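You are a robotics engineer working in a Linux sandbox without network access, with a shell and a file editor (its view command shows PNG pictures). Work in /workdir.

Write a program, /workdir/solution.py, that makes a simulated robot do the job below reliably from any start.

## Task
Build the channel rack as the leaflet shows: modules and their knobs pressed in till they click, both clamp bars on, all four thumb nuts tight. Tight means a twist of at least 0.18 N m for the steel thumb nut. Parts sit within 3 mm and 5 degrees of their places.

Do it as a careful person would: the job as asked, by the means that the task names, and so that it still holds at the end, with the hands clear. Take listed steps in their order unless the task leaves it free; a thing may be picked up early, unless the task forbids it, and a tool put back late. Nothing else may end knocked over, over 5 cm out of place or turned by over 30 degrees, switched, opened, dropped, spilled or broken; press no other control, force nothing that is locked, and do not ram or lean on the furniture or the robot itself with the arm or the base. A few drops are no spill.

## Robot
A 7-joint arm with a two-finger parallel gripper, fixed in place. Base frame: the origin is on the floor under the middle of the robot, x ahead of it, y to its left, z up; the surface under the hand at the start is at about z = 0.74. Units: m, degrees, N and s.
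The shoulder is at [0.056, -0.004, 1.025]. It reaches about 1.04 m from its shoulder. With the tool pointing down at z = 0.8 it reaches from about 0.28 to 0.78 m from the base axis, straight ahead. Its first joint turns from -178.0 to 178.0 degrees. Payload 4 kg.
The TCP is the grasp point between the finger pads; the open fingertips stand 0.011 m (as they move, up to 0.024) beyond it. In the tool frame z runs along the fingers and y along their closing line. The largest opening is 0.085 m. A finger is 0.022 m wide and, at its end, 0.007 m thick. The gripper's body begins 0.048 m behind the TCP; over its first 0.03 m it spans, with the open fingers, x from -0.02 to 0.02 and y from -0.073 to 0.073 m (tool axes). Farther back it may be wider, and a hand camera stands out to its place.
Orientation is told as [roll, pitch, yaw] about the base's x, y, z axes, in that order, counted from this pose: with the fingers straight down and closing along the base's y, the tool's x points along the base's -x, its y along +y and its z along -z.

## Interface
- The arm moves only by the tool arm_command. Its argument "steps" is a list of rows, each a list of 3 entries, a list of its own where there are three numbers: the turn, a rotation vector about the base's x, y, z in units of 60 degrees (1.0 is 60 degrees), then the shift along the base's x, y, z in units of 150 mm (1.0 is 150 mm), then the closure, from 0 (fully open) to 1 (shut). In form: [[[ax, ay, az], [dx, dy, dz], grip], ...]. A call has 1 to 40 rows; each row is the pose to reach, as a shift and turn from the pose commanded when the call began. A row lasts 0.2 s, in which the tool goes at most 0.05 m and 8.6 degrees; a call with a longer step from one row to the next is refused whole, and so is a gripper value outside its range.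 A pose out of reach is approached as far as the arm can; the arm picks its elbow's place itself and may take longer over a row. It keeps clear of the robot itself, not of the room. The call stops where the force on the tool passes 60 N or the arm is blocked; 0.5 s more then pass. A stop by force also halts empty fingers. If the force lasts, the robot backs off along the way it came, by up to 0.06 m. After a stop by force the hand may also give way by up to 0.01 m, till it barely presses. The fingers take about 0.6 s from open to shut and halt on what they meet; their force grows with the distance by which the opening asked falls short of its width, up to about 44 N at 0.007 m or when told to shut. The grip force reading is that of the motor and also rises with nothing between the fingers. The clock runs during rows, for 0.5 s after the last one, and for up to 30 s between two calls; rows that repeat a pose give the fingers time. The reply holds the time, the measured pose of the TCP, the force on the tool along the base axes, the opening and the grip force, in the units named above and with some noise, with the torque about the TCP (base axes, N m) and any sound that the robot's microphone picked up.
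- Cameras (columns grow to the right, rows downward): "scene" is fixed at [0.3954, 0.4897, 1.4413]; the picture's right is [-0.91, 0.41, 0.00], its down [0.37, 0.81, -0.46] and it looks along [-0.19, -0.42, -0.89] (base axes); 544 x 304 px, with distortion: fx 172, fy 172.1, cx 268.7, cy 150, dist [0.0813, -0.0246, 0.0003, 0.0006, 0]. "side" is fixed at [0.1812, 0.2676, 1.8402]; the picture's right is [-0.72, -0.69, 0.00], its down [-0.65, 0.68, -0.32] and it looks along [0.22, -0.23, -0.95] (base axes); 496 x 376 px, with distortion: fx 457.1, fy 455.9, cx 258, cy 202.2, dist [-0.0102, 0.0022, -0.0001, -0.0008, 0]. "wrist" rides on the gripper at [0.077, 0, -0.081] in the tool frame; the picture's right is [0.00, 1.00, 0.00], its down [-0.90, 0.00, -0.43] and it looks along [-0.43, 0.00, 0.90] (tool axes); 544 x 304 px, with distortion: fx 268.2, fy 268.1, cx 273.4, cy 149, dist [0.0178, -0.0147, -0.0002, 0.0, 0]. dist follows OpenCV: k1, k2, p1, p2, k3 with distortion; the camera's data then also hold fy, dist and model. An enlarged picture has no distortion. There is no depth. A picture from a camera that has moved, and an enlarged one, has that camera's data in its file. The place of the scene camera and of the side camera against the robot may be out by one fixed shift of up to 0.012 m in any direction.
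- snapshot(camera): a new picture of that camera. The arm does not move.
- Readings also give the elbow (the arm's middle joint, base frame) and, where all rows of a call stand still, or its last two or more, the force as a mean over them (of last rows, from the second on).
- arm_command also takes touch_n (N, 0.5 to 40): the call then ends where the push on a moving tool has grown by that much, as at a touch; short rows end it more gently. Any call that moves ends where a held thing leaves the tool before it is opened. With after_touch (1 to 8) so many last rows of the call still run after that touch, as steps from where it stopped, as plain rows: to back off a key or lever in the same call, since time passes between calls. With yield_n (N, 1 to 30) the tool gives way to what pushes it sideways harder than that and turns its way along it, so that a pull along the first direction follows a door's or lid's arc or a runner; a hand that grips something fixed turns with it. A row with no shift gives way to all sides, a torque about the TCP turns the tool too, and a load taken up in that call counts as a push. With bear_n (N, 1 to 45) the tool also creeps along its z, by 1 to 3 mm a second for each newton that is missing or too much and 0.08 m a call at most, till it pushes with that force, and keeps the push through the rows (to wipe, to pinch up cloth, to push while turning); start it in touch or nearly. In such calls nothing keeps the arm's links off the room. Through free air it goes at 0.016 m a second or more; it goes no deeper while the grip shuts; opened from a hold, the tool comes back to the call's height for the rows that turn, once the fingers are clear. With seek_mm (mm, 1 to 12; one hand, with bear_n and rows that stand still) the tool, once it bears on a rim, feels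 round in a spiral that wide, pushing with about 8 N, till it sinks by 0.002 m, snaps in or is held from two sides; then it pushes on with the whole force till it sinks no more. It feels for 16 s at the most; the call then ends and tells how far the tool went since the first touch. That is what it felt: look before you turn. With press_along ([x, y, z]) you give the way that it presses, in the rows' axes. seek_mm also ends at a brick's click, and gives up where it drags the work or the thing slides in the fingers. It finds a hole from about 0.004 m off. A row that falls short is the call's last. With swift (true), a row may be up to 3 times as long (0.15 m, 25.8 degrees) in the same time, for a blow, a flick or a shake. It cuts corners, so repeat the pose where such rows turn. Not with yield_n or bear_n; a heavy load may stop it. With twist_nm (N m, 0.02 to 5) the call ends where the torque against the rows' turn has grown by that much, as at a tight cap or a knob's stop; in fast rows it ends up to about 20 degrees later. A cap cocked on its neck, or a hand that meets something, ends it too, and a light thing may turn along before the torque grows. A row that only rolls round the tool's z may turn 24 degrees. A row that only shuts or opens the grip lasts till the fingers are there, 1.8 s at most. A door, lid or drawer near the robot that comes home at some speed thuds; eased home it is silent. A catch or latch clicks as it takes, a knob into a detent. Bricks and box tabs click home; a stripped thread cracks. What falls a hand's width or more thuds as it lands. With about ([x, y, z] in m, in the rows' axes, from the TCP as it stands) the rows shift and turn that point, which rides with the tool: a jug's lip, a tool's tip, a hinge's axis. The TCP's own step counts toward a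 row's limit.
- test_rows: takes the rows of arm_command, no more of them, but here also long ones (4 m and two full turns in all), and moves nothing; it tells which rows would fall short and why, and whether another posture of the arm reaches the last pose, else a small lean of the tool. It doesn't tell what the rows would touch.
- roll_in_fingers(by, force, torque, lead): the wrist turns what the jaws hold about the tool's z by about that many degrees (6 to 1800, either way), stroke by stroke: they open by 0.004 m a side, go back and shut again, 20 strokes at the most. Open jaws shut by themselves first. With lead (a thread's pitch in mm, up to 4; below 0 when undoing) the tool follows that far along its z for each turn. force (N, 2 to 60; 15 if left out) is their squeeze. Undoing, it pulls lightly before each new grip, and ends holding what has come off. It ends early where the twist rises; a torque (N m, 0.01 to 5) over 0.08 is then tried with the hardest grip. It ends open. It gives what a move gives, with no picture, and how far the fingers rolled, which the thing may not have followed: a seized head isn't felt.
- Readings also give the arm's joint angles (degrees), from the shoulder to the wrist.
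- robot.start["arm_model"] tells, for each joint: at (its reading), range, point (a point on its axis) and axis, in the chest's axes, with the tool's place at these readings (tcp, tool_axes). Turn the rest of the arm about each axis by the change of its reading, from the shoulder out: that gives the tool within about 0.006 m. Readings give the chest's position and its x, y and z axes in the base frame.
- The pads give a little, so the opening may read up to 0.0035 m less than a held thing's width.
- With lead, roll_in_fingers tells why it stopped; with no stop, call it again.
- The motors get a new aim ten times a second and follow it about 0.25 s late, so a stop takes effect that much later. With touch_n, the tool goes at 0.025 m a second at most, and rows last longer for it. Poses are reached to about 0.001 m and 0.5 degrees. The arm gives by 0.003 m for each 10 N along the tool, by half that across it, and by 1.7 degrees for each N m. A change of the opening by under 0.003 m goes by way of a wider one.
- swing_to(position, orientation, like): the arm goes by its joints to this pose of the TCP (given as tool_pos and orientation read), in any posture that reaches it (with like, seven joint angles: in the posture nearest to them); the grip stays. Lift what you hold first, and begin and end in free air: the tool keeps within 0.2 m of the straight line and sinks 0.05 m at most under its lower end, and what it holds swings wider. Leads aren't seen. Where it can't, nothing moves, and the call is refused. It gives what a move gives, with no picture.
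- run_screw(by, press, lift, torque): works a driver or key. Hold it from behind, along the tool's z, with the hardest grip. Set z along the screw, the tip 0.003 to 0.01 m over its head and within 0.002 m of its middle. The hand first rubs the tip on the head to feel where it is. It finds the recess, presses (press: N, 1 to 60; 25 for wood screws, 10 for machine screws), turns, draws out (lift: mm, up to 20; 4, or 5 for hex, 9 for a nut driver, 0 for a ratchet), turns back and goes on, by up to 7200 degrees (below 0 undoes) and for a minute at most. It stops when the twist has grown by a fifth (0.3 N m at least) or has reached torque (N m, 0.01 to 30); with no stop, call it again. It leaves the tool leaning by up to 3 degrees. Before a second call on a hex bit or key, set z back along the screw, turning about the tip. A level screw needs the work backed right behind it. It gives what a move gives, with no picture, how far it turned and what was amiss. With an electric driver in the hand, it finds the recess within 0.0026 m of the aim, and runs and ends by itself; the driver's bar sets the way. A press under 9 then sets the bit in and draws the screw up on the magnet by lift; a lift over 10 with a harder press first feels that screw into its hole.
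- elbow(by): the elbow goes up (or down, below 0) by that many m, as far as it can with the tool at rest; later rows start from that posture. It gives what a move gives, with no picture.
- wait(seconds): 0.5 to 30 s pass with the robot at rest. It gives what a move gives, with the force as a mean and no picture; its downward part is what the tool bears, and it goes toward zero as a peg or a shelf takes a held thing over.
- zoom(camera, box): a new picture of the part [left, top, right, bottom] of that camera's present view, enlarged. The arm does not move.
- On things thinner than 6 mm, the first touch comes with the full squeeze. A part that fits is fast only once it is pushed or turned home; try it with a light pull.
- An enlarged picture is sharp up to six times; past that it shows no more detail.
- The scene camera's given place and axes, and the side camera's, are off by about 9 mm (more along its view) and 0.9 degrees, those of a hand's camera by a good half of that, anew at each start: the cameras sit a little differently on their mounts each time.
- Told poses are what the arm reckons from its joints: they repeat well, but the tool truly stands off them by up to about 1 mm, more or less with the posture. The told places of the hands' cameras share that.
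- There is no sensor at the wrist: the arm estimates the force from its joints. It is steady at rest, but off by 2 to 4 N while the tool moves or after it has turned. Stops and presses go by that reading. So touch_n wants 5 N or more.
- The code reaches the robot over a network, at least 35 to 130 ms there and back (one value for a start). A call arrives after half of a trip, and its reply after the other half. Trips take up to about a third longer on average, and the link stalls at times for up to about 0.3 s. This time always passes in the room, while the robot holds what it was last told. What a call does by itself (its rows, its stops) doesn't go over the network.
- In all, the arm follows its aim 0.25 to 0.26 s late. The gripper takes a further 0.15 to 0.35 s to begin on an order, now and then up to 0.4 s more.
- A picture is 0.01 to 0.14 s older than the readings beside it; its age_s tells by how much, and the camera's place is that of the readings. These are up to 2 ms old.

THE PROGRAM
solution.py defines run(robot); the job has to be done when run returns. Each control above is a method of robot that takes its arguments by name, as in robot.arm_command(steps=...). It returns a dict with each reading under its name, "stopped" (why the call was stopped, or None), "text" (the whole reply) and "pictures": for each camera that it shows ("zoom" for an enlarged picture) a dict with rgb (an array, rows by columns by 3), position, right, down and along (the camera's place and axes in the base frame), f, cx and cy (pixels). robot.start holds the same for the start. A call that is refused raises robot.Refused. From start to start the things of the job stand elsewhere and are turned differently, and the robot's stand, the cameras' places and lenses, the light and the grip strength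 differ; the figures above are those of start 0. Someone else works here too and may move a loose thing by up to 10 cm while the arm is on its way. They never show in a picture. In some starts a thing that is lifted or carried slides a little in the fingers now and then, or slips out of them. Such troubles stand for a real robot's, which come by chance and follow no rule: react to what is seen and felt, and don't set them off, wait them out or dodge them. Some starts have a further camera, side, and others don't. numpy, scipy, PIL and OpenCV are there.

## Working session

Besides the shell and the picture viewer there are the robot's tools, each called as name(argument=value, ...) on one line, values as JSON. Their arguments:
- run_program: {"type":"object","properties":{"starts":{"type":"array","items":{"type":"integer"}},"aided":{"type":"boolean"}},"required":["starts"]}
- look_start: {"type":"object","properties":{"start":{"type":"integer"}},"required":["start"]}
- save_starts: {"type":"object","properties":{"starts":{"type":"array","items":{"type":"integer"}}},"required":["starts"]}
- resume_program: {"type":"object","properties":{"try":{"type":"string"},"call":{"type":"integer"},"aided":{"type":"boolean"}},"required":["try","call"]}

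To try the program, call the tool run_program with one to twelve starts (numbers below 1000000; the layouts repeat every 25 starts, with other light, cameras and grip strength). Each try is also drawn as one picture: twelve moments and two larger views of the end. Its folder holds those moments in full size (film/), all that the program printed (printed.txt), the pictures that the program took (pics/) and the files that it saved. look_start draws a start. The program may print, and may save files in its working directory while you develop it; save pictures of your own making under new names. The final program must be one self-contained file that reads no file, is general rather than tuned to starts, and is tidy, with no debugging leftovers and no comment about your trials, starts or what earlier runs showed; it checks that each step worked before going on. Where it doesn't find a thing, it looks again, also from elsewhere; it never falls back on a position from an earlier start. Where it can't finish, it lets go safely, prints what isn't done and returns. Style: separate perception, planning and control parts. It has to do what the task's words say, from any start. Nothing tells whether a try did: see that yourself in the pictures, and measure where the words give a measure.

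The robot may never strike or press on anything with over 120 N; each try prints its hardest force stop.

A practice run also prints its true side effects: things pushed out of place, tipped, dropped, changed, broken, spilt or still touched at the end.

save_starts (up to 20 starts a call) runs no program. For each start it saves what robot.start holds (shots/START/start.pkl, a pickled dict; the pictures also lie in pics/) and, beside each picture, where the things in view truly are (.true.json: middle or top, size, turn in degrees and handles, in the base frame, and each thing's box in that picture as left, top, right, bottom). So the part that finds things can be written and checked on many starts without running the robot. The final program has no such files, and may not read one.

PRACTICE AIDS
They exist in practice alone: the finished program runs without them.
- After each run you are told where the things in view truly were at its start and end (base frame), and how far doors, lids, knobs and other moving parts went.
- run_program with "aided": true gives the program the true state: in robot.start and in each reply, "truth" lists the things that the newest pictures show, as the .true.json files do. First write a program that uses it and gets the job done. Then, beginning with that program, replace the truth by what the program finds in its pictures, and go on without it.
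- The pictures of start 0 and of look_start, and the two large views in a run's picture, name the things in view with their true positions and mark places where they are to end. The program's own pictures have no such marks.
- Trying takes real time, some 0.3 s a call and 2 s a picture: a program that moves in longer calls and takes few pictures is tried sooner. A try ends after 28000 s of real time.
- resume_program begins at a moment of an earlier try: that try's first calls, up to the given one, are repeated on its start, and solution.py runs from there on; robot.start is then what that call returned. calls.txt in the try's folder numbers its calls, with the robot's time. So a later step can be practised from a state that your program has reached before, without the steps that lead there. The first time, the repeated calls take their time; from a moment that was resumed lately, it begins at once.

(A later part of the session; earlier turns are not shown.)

run_program(starts=[113,114,115,116,117,118,119,120,121,122,123,124])

```text
start 113: the program ran to its end; ended at 1224 s after 673 calls; force stops 0; side effects: none; picture: runs/032_start113/film.png
truly, at the start (base frame, m): rack case middle [0.364, -0.348, 0.785], turned -135.0 degrees; clamp bar middle [0.228, -0.234, 0.761], turned -134.0 degrees; clamp bar middle [0.263, -0.269, 0.761], turned -134.0 degrees; white power module middle [0.198, -0.566, 0.781], turned -135.0 degrees; red preamp module middle [0.492, -0.095, 0.781], turned 126.0 degrees; yellow gate module middle [0.617, -0.156, 0.781], turned -135.0 degrees; blue equaliser module middle [0.554, 0.009, 0.781], turned -135.0 degrees; orange compressor module middle [0.566, -0.208, 0.781], turned -135.0 degrees; purple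 delay module middle [0.669, -0.105, 0.781], turned -135.0 degrees; green output module middle [0.64, 0.084, 0.777], turned -147.0 degrees; red knob middle [-0.074, -0.45, 0.749], turned -44.0 degrees; yellow knob middle [0.119, -0.489, 0.753], turned 52.0 degrees; blue knob middle [-0.016, -0.671, 0.749], turned 53.0 degrees; orange knob middle [-0.009, -0.393, 0.749], turned -164.0 degrees; purple knob middle [0.195, -0.19, 0.749], turned 166.0 degrees; green knob middle [0.032, -0.726, 0.749], turned -32.0 degrees
truly, at the end (base frame, m): rack case middle [0.364, -0.347, 0.785], turned -135.0 degrees; clamp bar middle [0.321, -0.305, 0.812], turned -135.0 degrees; clamp bar middle [0.406, -0.39, 0.812], turned -135.0 degrees; white power module middle [0.453, -0.258, 0.792], turned -135.0 degrees; red preamp module middle [0.424, -0.288, 0.792], turned -135.0 degrees; yellow gate module middle [0.394, -0.318, 0.792], turned -135.0 degrees; blue equaliser module middle [0.364, -0.347, 0.792], turned -135.0 degrees; orange compressor module middle [0.335, -0.377, 0.792], turned -135.0 degrees; purple delay module middle [0.305, -0.407, 0.792], turned -135.0 degrees; green output module middle [0.275, -0.437, 0.792], turned -135.0 degrees; red knob middle [0.436, -0.301, 0.818], turned -22.0 degrees; yellow knob middle [0.407, -0.33, 0.818], turned 90.0 degrees; blue knob middle [0.377, -0.36, 0.818], turned 107.0 degrees; orange knob middle [0.347, -0.39, 0.818], turned -159.0 degrees; purple knob middle [0.318, -0.42, 0.818], turned 176.0 degrees; green knob middle [0.288, -0.449, 0.818], turned 16.0 degrees
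front left nut: the arm stopped on its way
Stopped: it is nowhere to be seen.
Not done: front left nut.

start 114: the program ran to its end; ended at 1457 s after 774 calls; force stops 0; side effects: none; picture: runs/032_start114/film.png
truly, at the start (base frame, m): rack case middle [0.626, -0.111, 0.785], turned -92.0 degrees; clamp bar middle [0.424, -0.098, 0.761], turned -94.0 degrees; clamp bar middle [0.474, -0.102, 0.761], turned -94.0 degrees; white power module middle [0.659, -0.336, 0.781], turned 86.0 degrees; red preamp module middle [0.476, 0.157, 0.781], turned -89.0 degrees; yellow gate module middle [0.651, 0.241, 0.781], turned -88.0 degrees; blue equaliser module middle [0.609, 0.437, 0.777], turned -14.0 degrees; orange compressor module middle [0.638, 0.159, 0.781], turned -89.0 degrees; purple delay module middle [0.637, 0.305, 0.781], turned -89.0 degrees; green output module middle [0.459, 0.269, 0.781], turned 77.0 degrees; red knob middle [0.773, -0.429, 0.749], turned -131.0 degrees; yellow knob middle [0.353, -0.356, 0.749], turned 63.0 degrees; blue knob middle [0.68, -0.602, 0.749], turned 103.0 degrees; orange knob middle [0.546, -0.401, 0.753], turned -168.0 degrees; purple knob middle [0.424, -0.628, 0.749], turned 82.0 degrees; green knob middle [0.66, -0.411, 0.753], turned -122.0 degrees
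truly, at the end (base frame, m): rack case middle [0.626, -0.111, 0.785], turned -92.0 degrees; clamp bar middle [0.566, -0.109, 0.812], turned -92.0 degrees; clamp bar middle [0.686, -0.113, 0.812], turned -92.0 degrees; white power module middle [0.63, 0.015, 0.792], turned -92.0 degrees; red preamp module middle [0.629, -0.027, 0.792], turned -92.0 degrees; yellow gate module middle [0.627, -0.069, 0.792], turned -92.0 degrees; blue equaliser module middle [0.626, -0.111, 0.792], turned -92.0 degrees; orange compressor module middle [0.625, -0.153, 0.792], turned -92.0 degrees; purple delay module middle [0.623, -0.195, 0.792], turned -92.0 degrees; green output module middle [0.622, -0.237, 0.792], turned -92.0 degrees; red knob middle [0.647, -0.028, 0.818], turned -133.0 degrees; yellow knob middle [0.645, -0.07, 0.818], turned 111.0 degrees; blue knob middle [0.644, -0.112, 0.818], turned 146.0 degrees; orange knob middle [0.643, -0.154, 0.818], turned -129.0 degrees; purple knob middle [0.641, -0.196, 0.818], turned 140.0 degrees; green knob middle [0.64, -0.238, 0.818], turned -90.0 degrees
red module: the arm stopped on its way
red module: it did not click
red module: it did not click
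The rack is built.

start 115: the program ran to its end; ended at 685 s after 373 calls; force stops 0; side effects: none; picture: runs/032_start115/film.png
truly, at the start (base frame, m): rack case middle [0.338, -0.428, 0.785], turned -135.0 degrees; clamp bar middle [0.238, -0.287, 0.761], turned -135.0 degrees; clamp bar middle [0.273, -0.323, 0.761], turned -135.0 degrees; white power module middle [0.198, -0.636, 0.781], turned -135.0 degrees; red preamp module middle [0.449, -0.156, 0.781], turned -135.0 degrees; yellow gate module middle [0.668, -0.002, 0.777], turned 26.0 degrees; blue equaliser module middle [0.553, -0.035, 0.781], turned 30.0 degrees; orange compressor module middle [0.568, -0.233, 0.781], turned 107.0 degrees; purple delay module middle [0.638, -0.156, 0.781], turned 48.0 degrees; green output module middle [0.501, -0.105, 0.781], turned -135.0 degrees; red knob middle [-0.075, -0.683, 0.749], turned -47.0 degrees; yellow knob middle [0.104, -0.578, 0.753], turned -136.0 degrees; blue knob middle [0.282, -0.765, 0.749], turned -46.0 degrees; orange knob middle [0.031, -0.413, 0.749], turned 34.0 degrees; purple knob middle [0.158, -0.689, 0.753], turned 25.0 degrees; green knob middle [0.334, -0.575, 0.749], turned -40.0 degrees
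truly, at the end (base frame, m): rack case middle [0.338, -0.428, 0.785], turned -135.0 degrees; clamp bar middle [0.381, -0.471, 0.812], turned -135.0 degrees; clamp bar middle [0.293, -0.351, 0.745], turned -136.0 degrees; white power module middle [0.426, -0.339, 0.792], turned -135.0 degrees; red preamp module middle [0.397, -0.369, 0.792], turned -135.0 degrees; yellow gate module middle [0.367, -0.399, 0.792], turned -135.0 degrees; blue equaliser module middle [0.338, -0.428, 0.792], turned -135.0 degrees; orange compressor module middle [0.308, -0.458, 0.792], turned -135.0 degrees; purple delay module middle [0.279, -0.488, 0.792], turned -135.0 degrees; green output module middle [0.249, -0.518, 0.792], turned -135.0 degrees; red knob middle [0.41, -0.381, 0.818], turned 11.0 degrees; yellow knob middle [0.38, -0.411, 0.818], turned -114.0 degrees; blue knob middle [0.351, -0.441, 0.818], turned -18.0 degrees; orange knob middle [0.321, -0.471, 0.818], turned 73.0 degrees; purple knob middle [0.292, -0.501, 0.818], turned 63.0 degrees; green knob middle [0.262, -0.531, 0.818], turned -40.0 degrees
back bar: the arm stopped on its way
Stopped: it is nowhere to be seen.
Not done: front bar, back left nut, front right nut, back right nut, front left nut.

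start 116: the program ran to its end; ended at 1316 s after 697 calls; force stops 0; side effects: none; picture: runs/032_start116/film.png
truly, at the start (base frame, m): rack case middle [0.536, -0.096, 0.785], turned -89.0 degrees; clamp bar middle [0.334, -0.105, 0.761], turned -91.0 degrees; clamp bar middle [0.384, -0.106, 0.761], turned -91.0 degrees; white power module middle [0.513, -0.372, 0.781], turned 93.0 degrees; red preamp module middle [0.378, 0.157, 0.781], turned -90.0 degrees; yellow gate module middle [0.533, 0.263, 0.781], turned 94.0 degrees; blue equaliser module middle [0.378, 0.303, 0.781], turned -90.0 degrees; orange compressor module middle [0.54, 0.157, 0.781], turned -90.0 degrees; purple delay module middle [0.407, 0.444, 0.777], turned -35.0 degrees; green output module middle [0.354, 0.229, 0.781], turned -75.0 degrees; red knob middle [0.348, -0.439, 0.753], turned -115.0 degrees; yellow knob middle [0.272, -0.239, 0.749], turned -2.0 degrees; blue knob middle [0.443, -0.547, 0.753], turned 136.0 degrees; orange knob middle [0.277, -0.492, 0.749], turned 34.0 degrees; purple knob middle [0.439, -0.487, 0.753], turned -93.0 degrees; green knob middle [0.503, -0.433, 0.753], turned -175.0 degrees
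truly, at the end (base frame, m): rack case middle [0.536, -0.096, 0.785], turned -89.0 degrees; clamp bar middle [0.476, -0.098, 0.812], turned -88.0 degrees; clamp bar middle [0.596, -0.093, 0.812], turned -89.0 degrees; white power module middle [0.532, 0.03, 0.792], turned -89.0 degrees; red preamp module middle [0.533, -0.012, 0.792], turned -89.0 degrees; yellow gate module middle [0.535, -0.054, 0.792], turned -89.0 degrees; blue equaliser module middle [0.536, -0.096, 0.792], turned -89.0 degrees; orange compressor module middle [0.537, -0.138, 0.792], turned -89.0 degrees; purple delay module middle [0.538, -0.18, 0.792], turned -89.0 degrees; green output module middle [0.539, -0.222, 0.792], turned -89.0 degrees; red knob middle [0.551, -0.011, 0.818], turned -63.0 degrees; yellow knob middle [0.553, -0.053, 0.818], turned 47.0 degrees; blue knob middle [0.554, -0.095, 0.818], turned -138.0 degrees; orange knob middle [0.555, -0.137, 0.818], turned 29.0 degrees; purple knob middle [0.556, -0.179, 0.818], turned -40.0 degrees; green knob middle [0.557, -0.221, 0.818], turned -128.0 degrees
red knob: the fingers missed it
back bar: it does not go onto the studs
The rack is built.

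start 117: the program ran to its end; ended at 1328 s after 699 calls; force stops 0; side effects: none; picture: runs/032_start117/film.png
truly, at the start (base frame, m): rack case middle [0.44, -0.422, 0.785], turned -134.0 degrees; clamp bar middle [0.299, -0.302, 0.761], turned -140.0 degrees; clamp bar middle [0.331, -0.34, 0.761], turned -140.0 degrees; white power module middle [0.314, -0.673, 0.781], turned -46.0 degrees; red preamp module middle [0.52, -0.156, 0.781], turned -135.0 degrees; yellow gate module middle [0.686, -0.219, 0.781], turned -135.0 degrees; blue equaliser module middle [0.749, 0.023, 0.777], turned -117.0 degrees; orange compressor module middle [0.634, -0.271, 0.781], turned -135.0 degrees; purple delay module middle [0.737, -0.168, 0.781], turned -135.0 degrees; green output module middle [0.57, -0.06, 0.781], turned -5.0 degrees; red knob middle [0.039, -0.561, 0.753], turned 62.0 degrees; yellow knob middle [0.025, -0.611, 0.753], turned 174.0 degrees; blue knob middle [0.076, -0.497, 0.753], turned 134.0 degrees; orange knob middle [0.235, -0.81, 0.749], turned -33.0 degrees; purple knob middle [0.327, -0.592, 0.749], turned 108.0 degrees; green knob middle [0.086, -0.771, 0.749], turned -2.0 degrees
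truly, at the end (base frame, m): rack case middle [0.44, -0.422, 0.785], turned -134.0 degrees; clamp bar middle [0.396, -0.381, 0.812], turned -134.0 degrees; clamp bar middle [0.483, -0.464, 0.812], turned -134.0 degrees; white power module middle [0.528, -0.332, 0.792], turned -134.0 degrees; red preamp module middle [0.498, -0.362, 0.792], turned -134.0 degrees; yellow gate module middle [0.469, -0.392, 0.792], turned -134.0 degrees; blue equaliser module middle [0.44, -0.422, 0.792], turned -135.0 degrees; orange compressor module middle [0.41, -0.452, 0.792], turned -135.0 degrees; purple delay module middle [0.381, -0.482, 0.792], turned -134.0 degrees; green output module middle [0.351, -0.512, 0.792], turned -134.0 degrees; red knob middle [0.511, -0.374, 0.818], turned 100.0 degrees; yellow knob middle [0.482, -0.404, 0.818], turned -137.0 degrees; blue knob middle [0.452, -0.434, 0.818], turned 138.0 degrees; orange knob middle [0.423, -0.464, 0.818], turned -28.0 degrees; purple knob middle [0.394, -0.494, 0.818], turned -161.0 degrees; green knob middle [0.364, -0.524, 0.818], turned 42.0 degrees
back left nut: the fingers missed it
The rack is built.

start 118: the program ran to its end; ended at 1289 s after 677 calls; force stops 0; side effects: none; picture: runs/032_start118/film.png
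truly, at the start (base frame, m): rack case middle [0.591, -0.008, 0.785], turned -88.0 degrees; clamp bar middle [0.424, 0.001, 0.761], turned -89.0 degrees; clamp bar middle [0.474, 0.002, 0.761], turned -89.0 degrees; white power module middle [0.758, -0.435, 0.777], turned 3.0 degrees; red preamp module middle [0.478, 0.257, 0.781], turned -90.0 degrees; yellow gate module middle [0.64, 0.273, 0.781], turned -2.0 degrees; blue equaliser module middle [0.478, 0.403, 0.781], turned -90.0 degrees; orange compressor module middle [0.614, 0.526, 0.777], turned 60.0 degrees; purple delay module middle [0.64, 0.403, 0.781], turned -90.0 degrees; green output module middle [0.478, 0.33, 0.781], turned -90.0 degrees; red knob middle [0.481, -0.476, 0.749], turned 27.0 degrees; yellow knob middle [0.368, -0.114, 0.749], turned 60.0 degrees; blue knob middle [0.752, -0.335, 0.749], turned 162.0 degrees; orange knob middle [0.617, -0.36, 0.753], turned 29.0 degrees; purple knob middle [0.564, -0.236, 0.753], turned -56.0 degrees; green knob middle [0.485, -0.226, 0.753], turned 42.0 degrees
truly, at the end (base frame, m): rack case middle [0.591, -0.008, 0.785], turned -88.0 degrees; clamp bar middle [0.532, -0.009, 0.812], turned -88.0 degrees; clamp bar middle [0.651, -0.007, 0.812], turned -89.0 degrees; white power module middle [0.587, 0.118, 0.792], turned -88.0 degrees; red preamp module middle [0.588, 0.076, 0.792], turned -88.0 degrees; yellow gate module middle [0.59, 0.034, 0.792], turned -88.0 degrees; blue equaliser module middle [0.591, -0.008, 0.792], turned -88.0 degrees; orange compressor module middle [0.592, -0.05, 0.792], turned -88.0 degrees; purple delay module middle [0.593, -0.092, 0.792], turned -88.0 degrees; green output module middle [0.594, -0.134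, 0.792], turned -88.0 degrees; red knob middle [0.606, 0.077, 0.818], turned 87.0 degrees; yellow knob middle [0.607, 0.035, 0.818], turned 78.0 degrees; blue knob middle [0.609, -0.007, 0.818], turned -170.0 degrees; orange knob middle [0.61, -0.049, 0.818], turned 64.0 degrees; purple knob middle [0.611, -0.091, 0.818], turned 30.0 degrees; green knob middle [0.612, -0.133, 0.818], turned 132.0 degrees
blue module: the arm stopped on its way
front right nut: the arm stopped on its way
front right nut: the arm stopped on its way
Stopped: it is nowhere to be seen.
Not done: front left nut.

start 119: the program ran to its end; ended at 1532 s after 877 calls; force stops 0; side effects: none; picture: runs/032_start119/film.png
truly, at the start (base frame, m): rack case middle [0.44, 0.214, 0.785], turned -87.0 degrees; clamp bar middle [0.269, 0.2, 0.761], turned -90.0 degrees; clamp bar middle [0.319, 0.2, 0.761], turned -90.0 degrees; white power module middle [0.616, -0.099, 0.779], turned 61.0 degrees; red preamp module middle [0.328, 0.457, 0.781], turned -90.0 degrees; yellow gate module middle [0.441, 0.723, 0.777], turned 125.0 degrees; blue equaliser module middle [0.292, 0.693, 0.777], turned 92.0 degrees; orange compressor module middle [0.469, 0.506, 0.781], turned 143.0 degrees; purple delay module middle [0.49, 0.603, 0.781], turned -90.0 degrees; green output module middle [0.328, 0.53, 0.781], turned -90.0 degrees; red knob middle [0.407, -0.297, 0.749], turned 26.0 degrees; yellow knob middle [0.355, -0.295, 0.749], turned 29.0 degrees; blue knob middle [0.455, -0.031, 0.753], turned -123.0 degrees; orange knob middle [0.513, -0.227, 0.753], turned -45.0 degrees; purple knob middle [0.406, -0.124, 0.753], turned -177.0 degrees; green knob middle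 [0.357, -0.132, 0.753], turned 82.0 degrees
truly, at the end (base frame, m): rack case middle [0.439, 0.214, 0.785], turned -88.0 degrees; clamp bar middle [0.379, 0.21, 0.812], turned -87.0 degrees; clamp bar middle [0.5, 0.216, 0.812], turned -88.0 degrees; white power module middle [0.434, 0.34, 0.792], turned -88.0 degrees; red preamp module middle [0.436, 0.298, 0.792], turned -88.0 degrees; yellow gate module middle [0.438, 0.256, 0.792], turned -88.0 degrees; blue equaliser module middle [0.439, 0.214, 0.792], turned -88.0 degrees; orange compressor module middle [0.441, 0.172, 0.792], turned -88.0 degrees; purple delay module middle [0.443, 0.13, 0.792], turned -88.0 degrees; green output module middle [0.445, 0.088, 0.792], turned -87.0 degrees; red knob middle [0.454, 0.298, 0.818], turned 69.0 degrees; yellow knob middle [0.456, 0.256, 0.818], turned 72.0 degrees; blue knob middle [0.457, 0.214, 0.818], turned -22.0 degrees; orange knob middle [0.459, 0.172, 0.818], turned 43.0 degrees; purple knob middle [0.461, 0.13, 0.818], turned -163.0 degrees; green knob middle [0.463, 0.089, 0.818], turned 110.0 degrees
The rack is built.

start 120: the program ran to its end; ended at 1411 s after 756 calls; force stops 0; side effects: none; picture: runs/032_start120/film.png
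truly, at the start (base frame, m): rack case middle [0.647, -0.113, 0.785], turned -96.0 degrees; clamp bar middle [0.419, -0.1, 0.761], turned -90.0 degrees; clamp bar middle [0.469, -0.1, 0.761], turned -90.0 degrees; white power module middle [0.64, -0.36, 0.781], turned -90.0 degrees; red preamp module middle [0.473, 0.148, 0.781], turned -91.0 degrees; yellow gate module middle [0.635, 0.219, 0.781], turned -91.0 degrees; blue equaliser module middle [0.456, 0.39, 0.777], turned 80.0 degrees; orange compressor module middle [0.635, 0.146, 0.781], turned -91.0 degrees; purple delay module middle [0.636, 0.292, 0.781], turned -91.0 degrees; green output module middle [0.459, 0.268, 0.781], turned -63.0 degrees; red knob middle [0.363, -0.49, 0.749], turned 168.0 degrees; yellow knob middle [0.525, -0.126, 0.749], turned -123.0 degrees; blue knob middle [0.416, -0.596, 0.749], turned -132.0 degrees; orange knob middle [0.703, -0.494, 0.753], turned -144.0 degrees; purple knob middle [0.578, -0.531, 0.753], turned -156.0 degrees; green knob middle [0.583, -0.412, 0.753], turned -4.0 degrees
truly, at the end (base frame, m): rack case middle [0.647, -0.113, 0.785], turned -96.0 degrees; clamp bar middle [0.588, -0.107, 0.812], turned -96.0 degrees; clamp bar middle [0.707, -0.12, 0.812], turned -96.0 degrees; white power module middle [0.66, 0.012, 0.792], turned -96.0 degrees; red preamp module middle [0.655, -0.029, 0.792], turned -96.0 degrees; yellow gate module middle [0.651, -0.071, 0.792], turned -96.0 degrees; blue equaliser module middle [0.647, -0.113, 0.792], turned -96.0 degrees; orange compressor module middle [0.642, -0.155, 0.792], turned -96.0 degrees; purple delay module middle [0.638, -0.196, 0.792], turned -96.0 degrees; green output module middle [0.633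, -0.238, 0.792], turned -96.0 degrees; red knob middle [0.673, -0.031, 0.818], turned -169.0 degrees; yellow knob middle [0.669, -0.073, 0.818], turned 37.0 degrees; blue knob middle [0.665, -0.115, 0.818], turned -78.0 degrees; orange knob middle [0.66, -0.157, 0.818], turned -132.0 degrees; purple knob middle [0.656, -0.198, 0.818], turned -75.0 degrees; green knob middle [0.651, -0.24, 0.818], turned 28.0 degrees
green module: the arm stopped on its way
back left nut: the arm stopped on its way
The rack is built.

start 121: the program ran to its end; ended at 1496 s after 779 calls; force stops 0; side effects: none; picture: runs/032_start121/film.png
truly, at the start (base frame, m): rack case middle [0.383, -0.306, 0.785], turned -135.0 degrees; clamp bar middle [0.256, -0.206, 0.761], turned -135.0 degrees; clamp bar middle [0.291, -0.241, 0.761], turned -135.0 degrees; white power module middle [0.225, -0.608, 0.781], turned 119.0 degrees; red preamp module middle [0.484, -0.05, 0.781], turned -135.0 degrees; yellow gate module middle [0.651, -0.113, 0.781], turned -135.0 degrees; blue equaliser module middle [0.713, 0.138, 0.777], turned 120.0 degrees; orange compressor module middle [0.771, 0.01, 0.777], turned -142.0 degrees; purple delay module middle [0.609, -0.179, 0.781], turned -157.0 degrees; green output module middle [0.536, 0.001, 0.781], turned -135.0 degrees; red knob middle [0.284, -0.751, 0.749], turned 26.0 degrees; yellow knob middle [0.174, -0.693, 0.753], turned 28.0 degrees; blue knob middle [0.059, -0.686, 0.749], turned -142.0 degrees; orange knob middle [0.094, -0.294, 0.749], turned 9.0 degrees; purple knob middle [-0.094, -0.575, 0.749], turned 97.0 degrees; green knob middle [0.157, -0.465, 0.753], turned 101.0 degrees
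truly, at the end (base frame, m): rack case middle [0.382, -0.306, 0.785], turned -135.0 degrees; clamp bar middle [0.426, -0.349, 0.812], turned -135.0 degrees; clamp bar middle [0.34, -0.264, 0.812], turned -135.0 degrees; white power module middle [0.472, -0.218, 0.792], turned -135.0 degrees; red preamp module middle [0.442, -0.247, 0.792], turned -135.0 degrees; yellow gate module middle [0.412, -0.277, 0.792], turned -135.0 degrees; blue equaliser module middle [0.382, -0.306, 0.792], turned -135.0 degrees; orange compressor module middle [0.353, -0.336, 0.792], turned -135.0 degrees; purple delay module middle [0.323, -0.365, 0.792], turned -135.0 degrees; green output module middle [0.293, -0.395, 0.792], turned -135.0 degrees; red knob middle [0.455, -0.26, 0.818], turned 55.0 degrees; yellow knob middle [0.425, -0.289, 0.818], turned 32.0 degrees; blue knob middle [0.395, -0.319, 0.818], turned -98.0 degrees; orange knob middle [0.365, -0.349, 0.818], turned 46.0 degrees; purple knob middle [0.335, -0.378, 0.818], turned 156.0 degrees; green knob middle [0.305, -0.408, 0.818], turned 134.0 degrees
green knob: it is not seen in the fingers
back bar: it is not seen in the fingers
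back bar: it is not seen in the fingers
back bar: it is not where it was seen
front bar: it is not seen in the fingers
front bar: it is not seen in the fingers
front bar: it is not seen in the fingers
front bar: it is not seen in the fingers
The rack is built.

start 122: the program ran to its end; ended at 1339 s after 683 calls; force stops 0; side effects: none; picture: runs/032_start122/film.png
truly, at the start (base frame, m): rack case middle [0.394, -0.395, 0.785], turned -138.0 degrees; clamp bar middle [0.261, -0.261, 0.761], turned -135.0 degrees; clamp bar middle [0.296, -0.296, 0.761], turned -135.0 degrees; white power module middle [0.251, -0.652, 0.781], turned 145.0 degrees; red preamp module middle [0.474, -0.12, 0.781], turned -137.0 degrees; yellow gate module middle [0.785, -0.023, 0.777], turned -102.0 degrees; blue equaliser module middle [0.589, -0.029, 0.781], turned -136.0 degrees; orange compressor module middle [0.638, -0.252, 0.782], turned -158.0 degrees; purple delay module middle [0.692, -0.139, 0.781], turned -137.0 degrees; green output module middle [0.528, -0.07, 0.781], turned -137.0 degrees; red knob middle [0.008, -0.691, 0.749], turned -124.0 degrees; yellow knob middle [0.06, -0.757, 0.749], turned -7.0 degrees; blue knob middle [0.15, -0.3, 0.749], turned 39.0 degrees; orange knob middle [0.163, -0.631, 0.753], turned 21.0 degrees; purple knob middle [0.161, -0.552, 0.753], turned -103.0 degrees; green knob middle [0.044, -0.425, 0.749], turned 157.0 degrees
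truly, at the end (base frame, m): rack case middle [0.394, -0.394, 0.785], turned -138.0 degrees; clamp bar middle [0.355, -0.349, 0.812], turned -138.0 degrees; clamp bar middle [0.433, -0.439, 0.812], turned -138.0 degrees; white power module middle [0.488, -0.31, 0.792], turned -138.0 degrees; red preamp module middle [0.457, -0.338, 0.792], turned -138.0 degrees; yellow gate module middle [0.426, -0.366, 0.792], turned -138.0 degrees; blue equaliser module middle [0.394, -0.394, 0.792], turned -138.0 degrees; orange compressor module middle [0.363, -0.422, 0.792], turned -138.0 degrees; purple delay module middle [0.332, -0.45, 0.792], turned -138.0 degrees; green output module middle [0.301, -0.478, 0.792], turned -138.0 degrees; red knob middle [0.469, -0.352, 0.818], turned -77.0 degrees; yellow knob middle [0.438, -0.38, 0.818], turned 34.0 degrees; blue knob middle [0.406, -0.408, 0.818], turned 65.0 degrees; orange knob middle [0.375, -0.436, 0.818], turned 54.0 degrees; purple knob middle [0.344, -0.464, 0.818], turned -72.0 degrees; green knob middle [0.313, -0.492, 0.818], turned 152.0 degrees
purple module: it did not click
front bar: it does not go onto the studs
The rack is built.

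start 123: the program ran to its end; ended at 1535 s after 853 calls; force stops 0; side effects: none; picture: runs/032_start123/film.png
truly, at the start (base frame, m): rack case middle [0.641, -0.082, 0.785], turned -90.0 degrees; clamp bar middle [0.469, -0.1, 0.761], turned -90.0 degrees; clamp bar middle [0.519, -0.1, 0.761], turned -90.0 degrees; white power module middle [0.768, -0.193, 0.777], turned 3.0 degrees; red preamp module middle [0.528, 0.157, 0.781], turned -90.0 degrees; yellow gate module middle [0.503, 0.448, 0.777], turned 84.0 degrees; blue equaliser module middle [0.512, 0.313, 0.781], turned 104.0 degrees; orange compressor module middle [0.727, 0.159, 0.781], turned -99.0 degrees; purple delay module middle [0.69, 0.303, 0.781], turned -90.0 degrees; green output module middle [0.528, 0.23, 0.781], turned -90.0 degrees; red knob middle [0.424, -0.524, 0.749], turned 139.0 degrees; yellow knob middle [0.7, -0.528, 0.753], turned -158.0 degrees; blue knob middle [0.608, -0.43, 0.753], turned -59.0 degrees; orange knob middle [0.73, -0.589, 0.749], turned 58.0 degrees; purple knob middle [0.561, -0.428, 0.753], turned -28.0 degrees; green knob middle [0.856, -0.369, 0.749], turned 98.0 degrees
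truly, at the end (base frame, m): rack case middle [0.641, -0.082, 0.785], turned -90.0 degrees; clamp bar middle [0.58, -0.081, 0.812], turned -90.0 degrees; clamp bar middle [0.702, -0.081, 0.812], turned -90.0 degrees; white power module middle [0.642, 0.044, 0.792], turned -90.0 degrees; red preamp module middle [0.641, 0.002, 0.792], turned -90.0 degrees; yellow gate module middle [0.641, -0.04, 0.792], turned -90.0 degrees; blue equaliser module middle [0.641, -0.082, 0.792], turned -90.0 degrees; orange compressor module middle [0.641, -0.124, 0.792], turned -90.0 degrees; purple delay module middle [0.64, -0.166, 0.792], turned -91.0 degrees; green output module middle [0.64, -0.208, 0.792], turned -90.0 degrees; red knob middle [0.659, 0.002, 0.818], turned 134.0 degrees; yellow knob middle [0.659, -0.04, 0.818], turned -58.0 degrees; blue knob middle [0.659, -0.082, 0.818], turned -22.0 degrees; orange knob middle [0.659, -0.124, 0.818], turned 119.0 degrees; purple knob middle [0.658, -0.166, 0.818], turned 12.0 degrees; green knob middle [0.658, -0.208, 0.818], turned 122.0 degrees
The rack is built.

start 124: the program ran to its end; ended at 1542 s after 874 calls; force stops 0; side effects: none; picture: runs/032_start124/film.png
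truly, at the start (base frame, m): rack case middle [0.451, -0.367, 0.785], turned -138.0 degrees; clamp bar middle [0.296, -0.226, 0.761], turned -135.0 degrees; clamp bar middle [0.332, -0.261, 0.761], turned -135.0 degrees; white power module middle [0.279, -0.602, 0.781], turned -147.0 degrees; red preamp module middle [0.542, -0.085, 0.781], turned 36.0 degrees; yellow gate module middle [0.686, -0.149, 0.781], turned -135.0 degrees; blue equaliser module middle [0.612, 0.039, 0.781], turned 23.0 degrees; orange compressor module middle [0.634, -0.2, 0.781], turned -135.0 degrees; purple delay module middle [0.814, -0.062, 0.777], turned -165.0 degrees; green output module middle [0.693, 0.128, 0.777], turned 37.0 degrees; red knob middle [0.124, -0.318, 0.749], turned 131.0 degrees; yellow knob middle [0.03, -0.415, 0.749], turned -128.0 degrees; blue knob middle [0.193, -0.728, 0.753], turned -88.0 degrees; purple knob middle [0.212, -0.622, 0.753], turned 149.0 degrees; green knob middle [0.16, -0.485, 0.753], turned 26.0 degrees; steel thumb nut middle [0.294, -0.676, 0.751], turned -98.0 degrees
truly, at the end (base frame, m): rack case middle [0.45, -0.367, 0.785], turned -138.0 degrees; clamp bar middle [0.411, -0.322, 0.812], turned -139.0 degrees; clamp bar middle [0.49, -0.412, 0.812], turned -139.0 degrees; white power module middle [0.545, -0.284, 0.792], turned -139.0 degrees; red preamp module middle [0.513, -0.311, 0.792], turned -139.0 degrees; yellow gate module middle [0.482, -0.339, 0.792], turned -138.0 degrees; blue equaliser module middle [0.45, -0.367, 0.792], turned -139.0 degrees; orange compressor module middle [0.419, -0.395, 0.792], turned -138.0 degrees; purple delay module middle [0.387, -0.423, 0.792], turned -138.0 degrees; green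 output module middle [0.356, -0.451, 0.792], turned -138.0 degrees; red knob middle [0.525, -0.325, 0.818], turned 155.0 degrees; yellow knob middle [0.494, -0.353, 0.818], turned -81.0 degrees; blue knob middle [0.462, -0.381, 0.818], turned -69.0 degrees; orange knob middle [0.431, -0.408, 0.818], turned 20.0 degrees; purple knob middle [0.399, -0.436, 0.818], turned 177.0 degrees; green knob middle [0.368, -0.464, 0.818], turned 57.0 degrees
red knob: it is not seen in the fingers
red knob: it is not seen in the fingers
green knob: it is not seen in the fingers
green knob: it is not seen in the fingers
back bar: the arm stopped on its way
The rack is built.
```

```bash
cd /workdir && cat tools/sum.sh && for s in 113 114 115 116 117 118 120 121 122 124; do echo "== $s"; grep -nE "TROUBLE|LOST|UNWIND|found .* 0 of|left the tool|ODD" runs/032_start$s/log.txt | cut -c1-230 | head -14; done
```

```text
#!/bin/bash
# troubles of a batch: sum.sh NNN [pattern]
for d in runs/$1_start*; do echo "== $d $(tail -1 $d/log.txt | cut -c1-40)"; grep -E "${2:-TROUBLE|LOST|UNWIND|Error|sought|harder|thud|survey [0-9]|out of reach}" $d/log.txt | sed -e 's/  */ /g' | cut -c1-${3:-170}; done
== 113
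152:[363 672s] ODD arm_command [-64.0, 65.5, -75.8, 81.8, 63.5, 80.5, 40.8]
153:[364 673s] ODD arm_command [-63.9, 65.5, -75.7, 81.7, 63.4, 80.7, 40.8]
154:[369 685s] ODD arm_command [3.9, 59.3, 71.8, 85.3, -57.2, 76.8, -42.5]
155:[370 687s] ODD arm_command [3.9, 59.2, 71.5, 85.4, -57.0, 76.5, -42.5]
156:[373 696s] ODD arm_command [3.7, 59.3, 71.4, 85.1, -57.0, 76.9, -42.4]
157:[374 699s] ODD arm_command [3.7, 59.1, 71.3, 85.1, -56.8, 76.8, -42.5]
158:[377 706s] ODD arm_command [3.8, 59.3, 71.5, 85.4, -57.2, 76.7, -42.2]
159:[378 708s] ODD arm_command [3.8, 59.2, 71.3, 85.4, -57.1, 76.5, -42.2]
160:[381 716s] ODD arm_command [3.7, 59.3, 71.4, 85.2, -57.1, 76.8, -42.3]
161:[382 718s] ODD arm_command [3.8, 59.3, 71.4, 85.3, -57.1, 76.7, -42.3]
162:[385 726s] ODD arm_command [3.6, 59.4, 71.3, 85.2, -57.2, 76.8, -42.3]
163:[386 728s] ODD arm_command [3.6, 59.3, 71.3, 85.3, -57.1, 76.7, -42.4]
164:[389 735s] ODD arm_command [3.7, 59.3, 71.3, 85.4, -57.3, 76.6, -42.2]
165:[390 737s] ODD arm_command [3.7, 59.3, 71.3, 85.5, -57.2, 76.5, -42.6]
== 114
20:[79 156s] arm_command 23 {} pos [442.2 156.2 947.3] F [-0.6, 0.8, -0.9] M [0.06, -0.06, -0.05] w 0.0 | stopped in row 8: the held thing left the tool; the commanded pose is now t | 
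21:[79 156s] TROUBLE red module the arm stopped on its way
22:[79 156s] LOST red module [475.16 156.42 920.27  -0.    -0.3  -89.48] [-262.5  -159.16  116.94   -0.     -0.3     2.38] snap
23:[83 160s] found module 0 of 1
24:[86 165s] found module 0 of 1
25:[89 174s] found module 0 of 1
34:[128 240s] TROUBLE red module it did not click
44:[150 283s] TROUBLE red module it did not click
184:[515 944s] ODD arm_command [-58.0, 65.7, -72.3, 73.9, 61.5, 81.1, 45.4]
185:[516 945s] ODD arm_command [-57.9, 65.7, -72.3, 73.9, 61.5, 81.1, 45.4]
186:[519 952s] ODD arm_command [-57.9, 65.8, -72.2, 74.0, 61.6, 81.0, 45.5]
187:[520 954s] ODD arm_command [-57.9, 65.7, -72.1, 74.0, 61.5, 81.0, 45.5]
188:[523 963s] ODD arm_command [-57.8, 65.9, -72.3, 73.8, 61.7, 81.2, 45.5]
189:[524 964s] ODD arm_command [-57.8, 65.8, -72.2, 73.8, 61.5, 81.2, 45.5]
== 115
2:[16 39s] ODD arm_command [26.9, 30.6, 78.4, 129.9, -26.1, 16.5, -18.7]
121:[278 548s] arm_command 16 {} pos [ 361.3 -447.3  890.9] F [0.9, -0.2, -1.9] M [0.11, 0.02, -0.07] w 0.0 | stopped in row 14: the held thing left the tool; the commanded pose is now  | 
122:[278 548s] TROUBLE back bar the arm stopped on its way
123:[278 548s] LOST bar [ 362.53 -445.73  871.37    0.92    0.72 -134.74] [-4.9  29.72 68.61  0.92  0.72 -0.16] snap
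124:[283 557s] found bar 0 of 1
125:[286 562s] found bar 0 of 1
126:[290 572s] found bar 0 of 1
137:[331 635s] found bar 0 of 1
138:[371 676s] found bar 0 of 1
== 116
73:[189 355s] TROUBLE red knob the fingers missed it
129:[299 553s] TROUBLE back bar it does not go onto the studs
168:[472 896s] ODD arm_command [-69.2, 68.2, -83.8, 91.4, 68.2, 84.0, 32.1]
169:[473 897s] ODD arm_command [-69.3, 68.2, -83.7, 91.3, 68.1, 84.0, 32.2]
195:[633 1189s] ODD arm_command [-32.8, 51.8, -70.8, 106.6, 54.8, 64.9, 34.2]
196:[634 1190s] ODD arm_command [-32.8, 51.7, -70.7, 106.7, 54.7, 64.8, 34.1]
197:[637 1197s] ODD arm_command [-32.9, 51.9, -70.7, 106.4, 54.5, 64.9, 34.5]
198:[638 1199s] ODD arm_command [-32.8, 51.9, -70.6, 106.4, 54.3, 64.9, 34.5]
199:[641 1206s] ODD arm_command [-33.0, 51.9, -70.6, 106.5, 54.5, 64.7, 34.7]
200:[642 1208s] ODD arm_command [-32.8, 51.8, -70.5, 106.6, 54.4, 64.6, 34.5]
201:[645 1214s] ODD arm_command [-33.0, 52.1, -70.8, 106.7, 55.0, 64.6, 34.2]
202:[646 1216s] ODD arm_command [-32.4, 51.9, -70.4, 106.5, 54.8, 65.0, 34.0]
203:[649 1223s] ODD arm_command [-32.9, 51.9, -70.7, 107.0, 55.1, 64.4, 33.7]
204:[650 1224s] ODD arm_command [-32.8, 51.8, -70.6, 107.0, 55.1, 64.4, 33.7]
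== 117
2:[16 37s] ODD arm_command [25.9, 37.1, 72.5, 113.5, -19.3, 29.5, -34.4]
144:[308 562s] TROUBLE back left nut the fingers missed it
167:[459 866s] ODD arm_command [-97.7, 63.5, -71.4, 80.3, 60.0, 78.0, 43.0]
168:[460 868s] ODD arm_command [-97.6, 63.5, -71.4, 80.2, 60.0, 78.1, 43.2]
169:[463 875s] ODD arm_command [-97.6, 63.5, -71.3, 80.1, 59.9, 78.0, 43.5]
170:[464 876s] ODD arm_command [-97.6, 63.5, -71.2, 80.1, 59.8, 78.1, 43.5]
171:[467 884s] ODD arm_command [-97.5, 63.4, -71.0, 80.2, 59.9, 77.8, 43.0]
172:[468 885s] ODD arm_command [-97.5, 63.4, -71.0, 80.2, 59.8, 77.8, 43.5]
173:[471 894s] ODD arm_command [-97.6, 63.4, -71.0, 80.5, 60.1, 77.6, 43.3]
174:[472 896s] ODD arm_command [-97.5, 63.4, -70.9, 80.5, 59.9, 77.6, 43.2]
175:[475 903s] ODD arm_command [-97.6, 63.4, -70.9, 80.5, 59.9, 77.6, 43.3]
176:[476 904s] ODD arm_command [-97.4, 63.4, -70.8, 80.3, 59.7, 77.6, 43.3]
177:[479 913s] ODD arm_command [-97.5, 63.5, -70.7, 80.0, 59.6, 77.7, 43.7]
178:[480 915s] ODD arm_command [-97.4, 63.5, -70.7, 80.0, 59.4, 77.8, 43.7]
== 118
2:[19 42s] ODD arm_command [81.4, 42.8, 81.9, 122.1, -35.3, 28.2, -22.4]
12:[60 129s] ODD arm_command [62.0, 61.0, 74.2, 74.5, -22.7, 78.7, -83.6]
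13:[61 131s] ODD arm_command [63.3, 62.7, 73.6, 75.5, -24.1, 79.7, -87.9]
41:[114 222s] arm_command 31 {} pos [444.2 400.5 930.8] F [1.8, -1.4, 1.5] M [0.08, 0.39, 0.0] w 0.0 | stopped in row 8: the held thing left the tool; the commanded pose is now t | 
42:[114 222s] TROUBLE blue module the arm stopped on its way
43:[114 222s] LOST blue module [477.72 400.19 902.19   0.2   -0.1  -90.02] [-411.12  -99.59   98.83    0.2    -0.1    -1.69] snap
153:[338 647s] ODD arm_command [-10.7, 68.5, -72.5, 63.9, 63.0, 84.7, 50.1]
154:[339 648s] ODD arm_command [-10.6, 68.4, -72.4, 63.9, 62.9, 84.8, 50.1]
155:[342 656s] ODD arm_command [-10.8, 68.4, -72.5, 64.1, 63.0, 84.6, 50.4]
156:[343 657s] ODD arm_command [-10.7, 68.3, -72.3, 64.0, 62.8, 84.7, 50.4]
157:[346 666s] ODD arm_command [-10.8, 68.3, -72.2, 64.2, 62.9, 84.4, 50.2]
158:[347 667s] ODD arm_command [-10.7, 68.3, -72.1, 64.1, 62.8, 84.5, 50.2]
159:[350 675s] ODD arm_command [-10.5, 68.4, -72.0, 63.7, 62.7, 84.7, 50.6]
160:[351 677s] ODD arm_command [-10.5, 68.3, -71.9, 63.8, 62.6, 84.6, 50.5]
== 120
67:[173 312s] arm_command 40 {} pos [428.8 252.6 848.5] F [-1.0, 2.0, 0.5] M [-0.04, -0.11, 0.06] w 0.0 | stopped in row 1: the held thing left the tool; the commanded pose is now t | 
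68:[173 312s] TROUBLE green module the arm stopped on its way
69:[173 312s] LOST green module [459.61 267.87 820.99   0.     0.   -62.76] [-359.67 -227.29   17.97    0.      0.     33.25] snap
150:[333 605s] arm_command 32 {} pos [ 533.8 -393.5  796. ] F [1.2, -1.4, -0.4] M [0.13, 0.09, -0.07] w 0.0 | stopped in row 1: the held thing left the tool; the commanded pose is now t | 
151:[333 605s] TROUBLE back left nut the arm stopped on its way
152:[333 605s] LOST nut [ 533.35 -393.89  783.7     0.05    0.19 -114.07] [290.75 -84.77 -19.33   0.05   0.19 -18.07] 
174:[502 895s] ODD arm_command [-56.6, 66.6, -72.9, 72.3, 62.2, 82.0, 46.5]
175:[503 897s] ODD arm_command [-56.6, 66.6, -72.9, 72.3, 62.3, 82.0, 46.5]
176:[506 904s] ODD arm_command [-56.8, 66.7, -73.2, 72.6, 62.6, 81.8, 46.4]
177:[507 906s] ODD arm_command [-56.6, 66.6, -72.9, 72.5, 62.5, 81.7, 46.3]
178:[510 913s] ODD arm_command [-56.7, 66.7, -73.1, 72.3, 62.5, 82.0, 46.5]
179:[511 915s] ODD arm_command [-56.7, 66.6, -72.9, 72.5, 62.5, 81.8, 46.4]
180:[514 923s] ODD arm_command [-56.7, 66.8, -73.0, 72.4, 62.3, 81.8, 46.4]
181:[515 924s] ODD arm_command [-56.8, 66.8, -72.9, 72.3, 62.3, 81.8, 46.5]
== 121
2:[18 41s] ODD arm_command [40.3, 27.7, 75.5, 126.5, -20.5, 18.5, -21.0]
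3:[19 43s] ODD arm_command [54.0, 40.3, 90.7, 129.1, -23.7, 30.5, -38.1]
112:[261 488s] TROUBLE green knob it is not seen in the fingers
123:[281 521s] TROUBLE back bar it is not seen in the fingers
125:[284 524s] TROUBLE back bar it is not seen in the fingers
130:[293 542s] TROUBLE back bar it is not where it was seen
131:[298 549s] found bar 0 of 1
132:[299 558s] ODD arm_command [61.2, 48.0, 94.5, 113.0, -14.6, 66.8, -77.7]
133:[302 562s] found bar 0 of 1
154:[359 657s] TROUBLE front bar it is not seen in the fingers
156:[362 661s] TROUBLE front bar it is not seen in the fingers
164:[380 697s] TROUBLE front bar it is not seen in the fingers
166:[383 700s] TROUBLE front bar it is not seen in the fingers
212:[611 1157s] ODD arm_command [-26.8, 57.1, 70.1, 87.5, -55.2, 75.0, -42.2]
== 122
2:[16 38s] ODD arm_command [33.8, 39.0, 80.5, 119.9, -23.5, 29.7, -34.0]
63:[151 281s] TROUBLE purple module it did not click
149:[306 567s] TROUBLE front bar it does not go onto the studs
165:[342 634s] ODD arm_command [-60.7, 68.2, -73.0, 67.1, 63.2, 83.6, 48.7]
166:[343 636s] ODD arm_command [-60.7, 68.1, -72.8, 67.1, 63.0, 83.7, 48.7]
167:[346 644s] ODD arm_command [-60.6, 68.3, -73.0, 66.8, 63.2, 84.0, 48.6]
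168:[347 645s] ODD arm_command [-60.5, 68.3, -72.8, 66.7, 63.0, 84.0, 48.5]
169:[350 653s] ODD arm_command [-60.6, 68.1, -72.6, 67.1, 63.0, 83.5, 48.2]
170:[351 654s] ODD arm_command [-60.5, 68.1, -72.6, 67.1, 62.9, 83.5, 48.2]
171:[354 663s] ODD arm_command [-60.7, 68.2, -72.5, 66.8, 62.8, 83.6, 48.8]
172:[355 664s] ODD arm_command [-60.6, 68.2, -72.4, 66.8, 62.6, 83.6, 48.7]
173:[358 672s] ODD arm_command [-60.6, 68.2, -72.2, 66.9, 62.6, 83.4, 48.7]
174:[359 674s] ODD arm_command [-60.5, 68.1, -72.1, 66.8, 62.5, 83.5, 48.7]
175:[362 682s] ODD arm_command [-60.8, 68.2, -72.5, 67.5, 63.0, 83.1, 48.5]
== 124
2:[16 38s] ODD arm_command [34.9, 45.3, 78.7, 111.5, -25.2, 37.3, -40.3]
77:[190 370s] TROUBLE red knob it is not seen in the fingers
79:[193 374s] TROUBLE red knob it is not seen in the fingers
120:[279 534s] TROUBLE green knob it is not seen in the fingers
122:[282 538s] TROUBLE green knob it is not seen in the fingers
136:[313 589s] arm_command 18 {} pos [ 332.6 -263.5  806.3] F [-1.5, -0.2, 0.0] M [-0.02, -0.43, -0.15] w 0.0 | stopped in row 1: the held thing left the tool; the commanded pose is now t | 
137:[313 589s] TROUBLE back bar the arm stopped on its way
138:[313 589s] LOST bar [ 329.99 -261.37  789.43   -5.7    -0.02 -135.16] [  18.67 -158.65  -12.8    -5.7    -0.02    3.3 ] snap
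181:[473 895s] ODD arm_command [-100.2, 64.5, -79.9, 92.8, 64.5, 79.4, 34.0]
182:[474 897s] ODD arm_command [-100.1, 64.5, -79.9, 92.7, 64.4, 79.6, 34.0]
183:[479 909s] ODD arm_command [-22.8, 55.6, 73.5, 96.2, -56.1, 72.9, -37.4]
184:[480 910s] ODD arm_command [-22.8, 55.5, 73.4, 96.1, -55.9, 72.8, -37.5]
187:[513 962s] ODD arm_command [-100.3, 67.1, -83.0, 92.7, 67.1, 82.4, 32.3]
188:[514 964s] ODD arm_command [-100.2, 67.1, -82.9, 92.7, 67.0, 82.5, 32.3]
```

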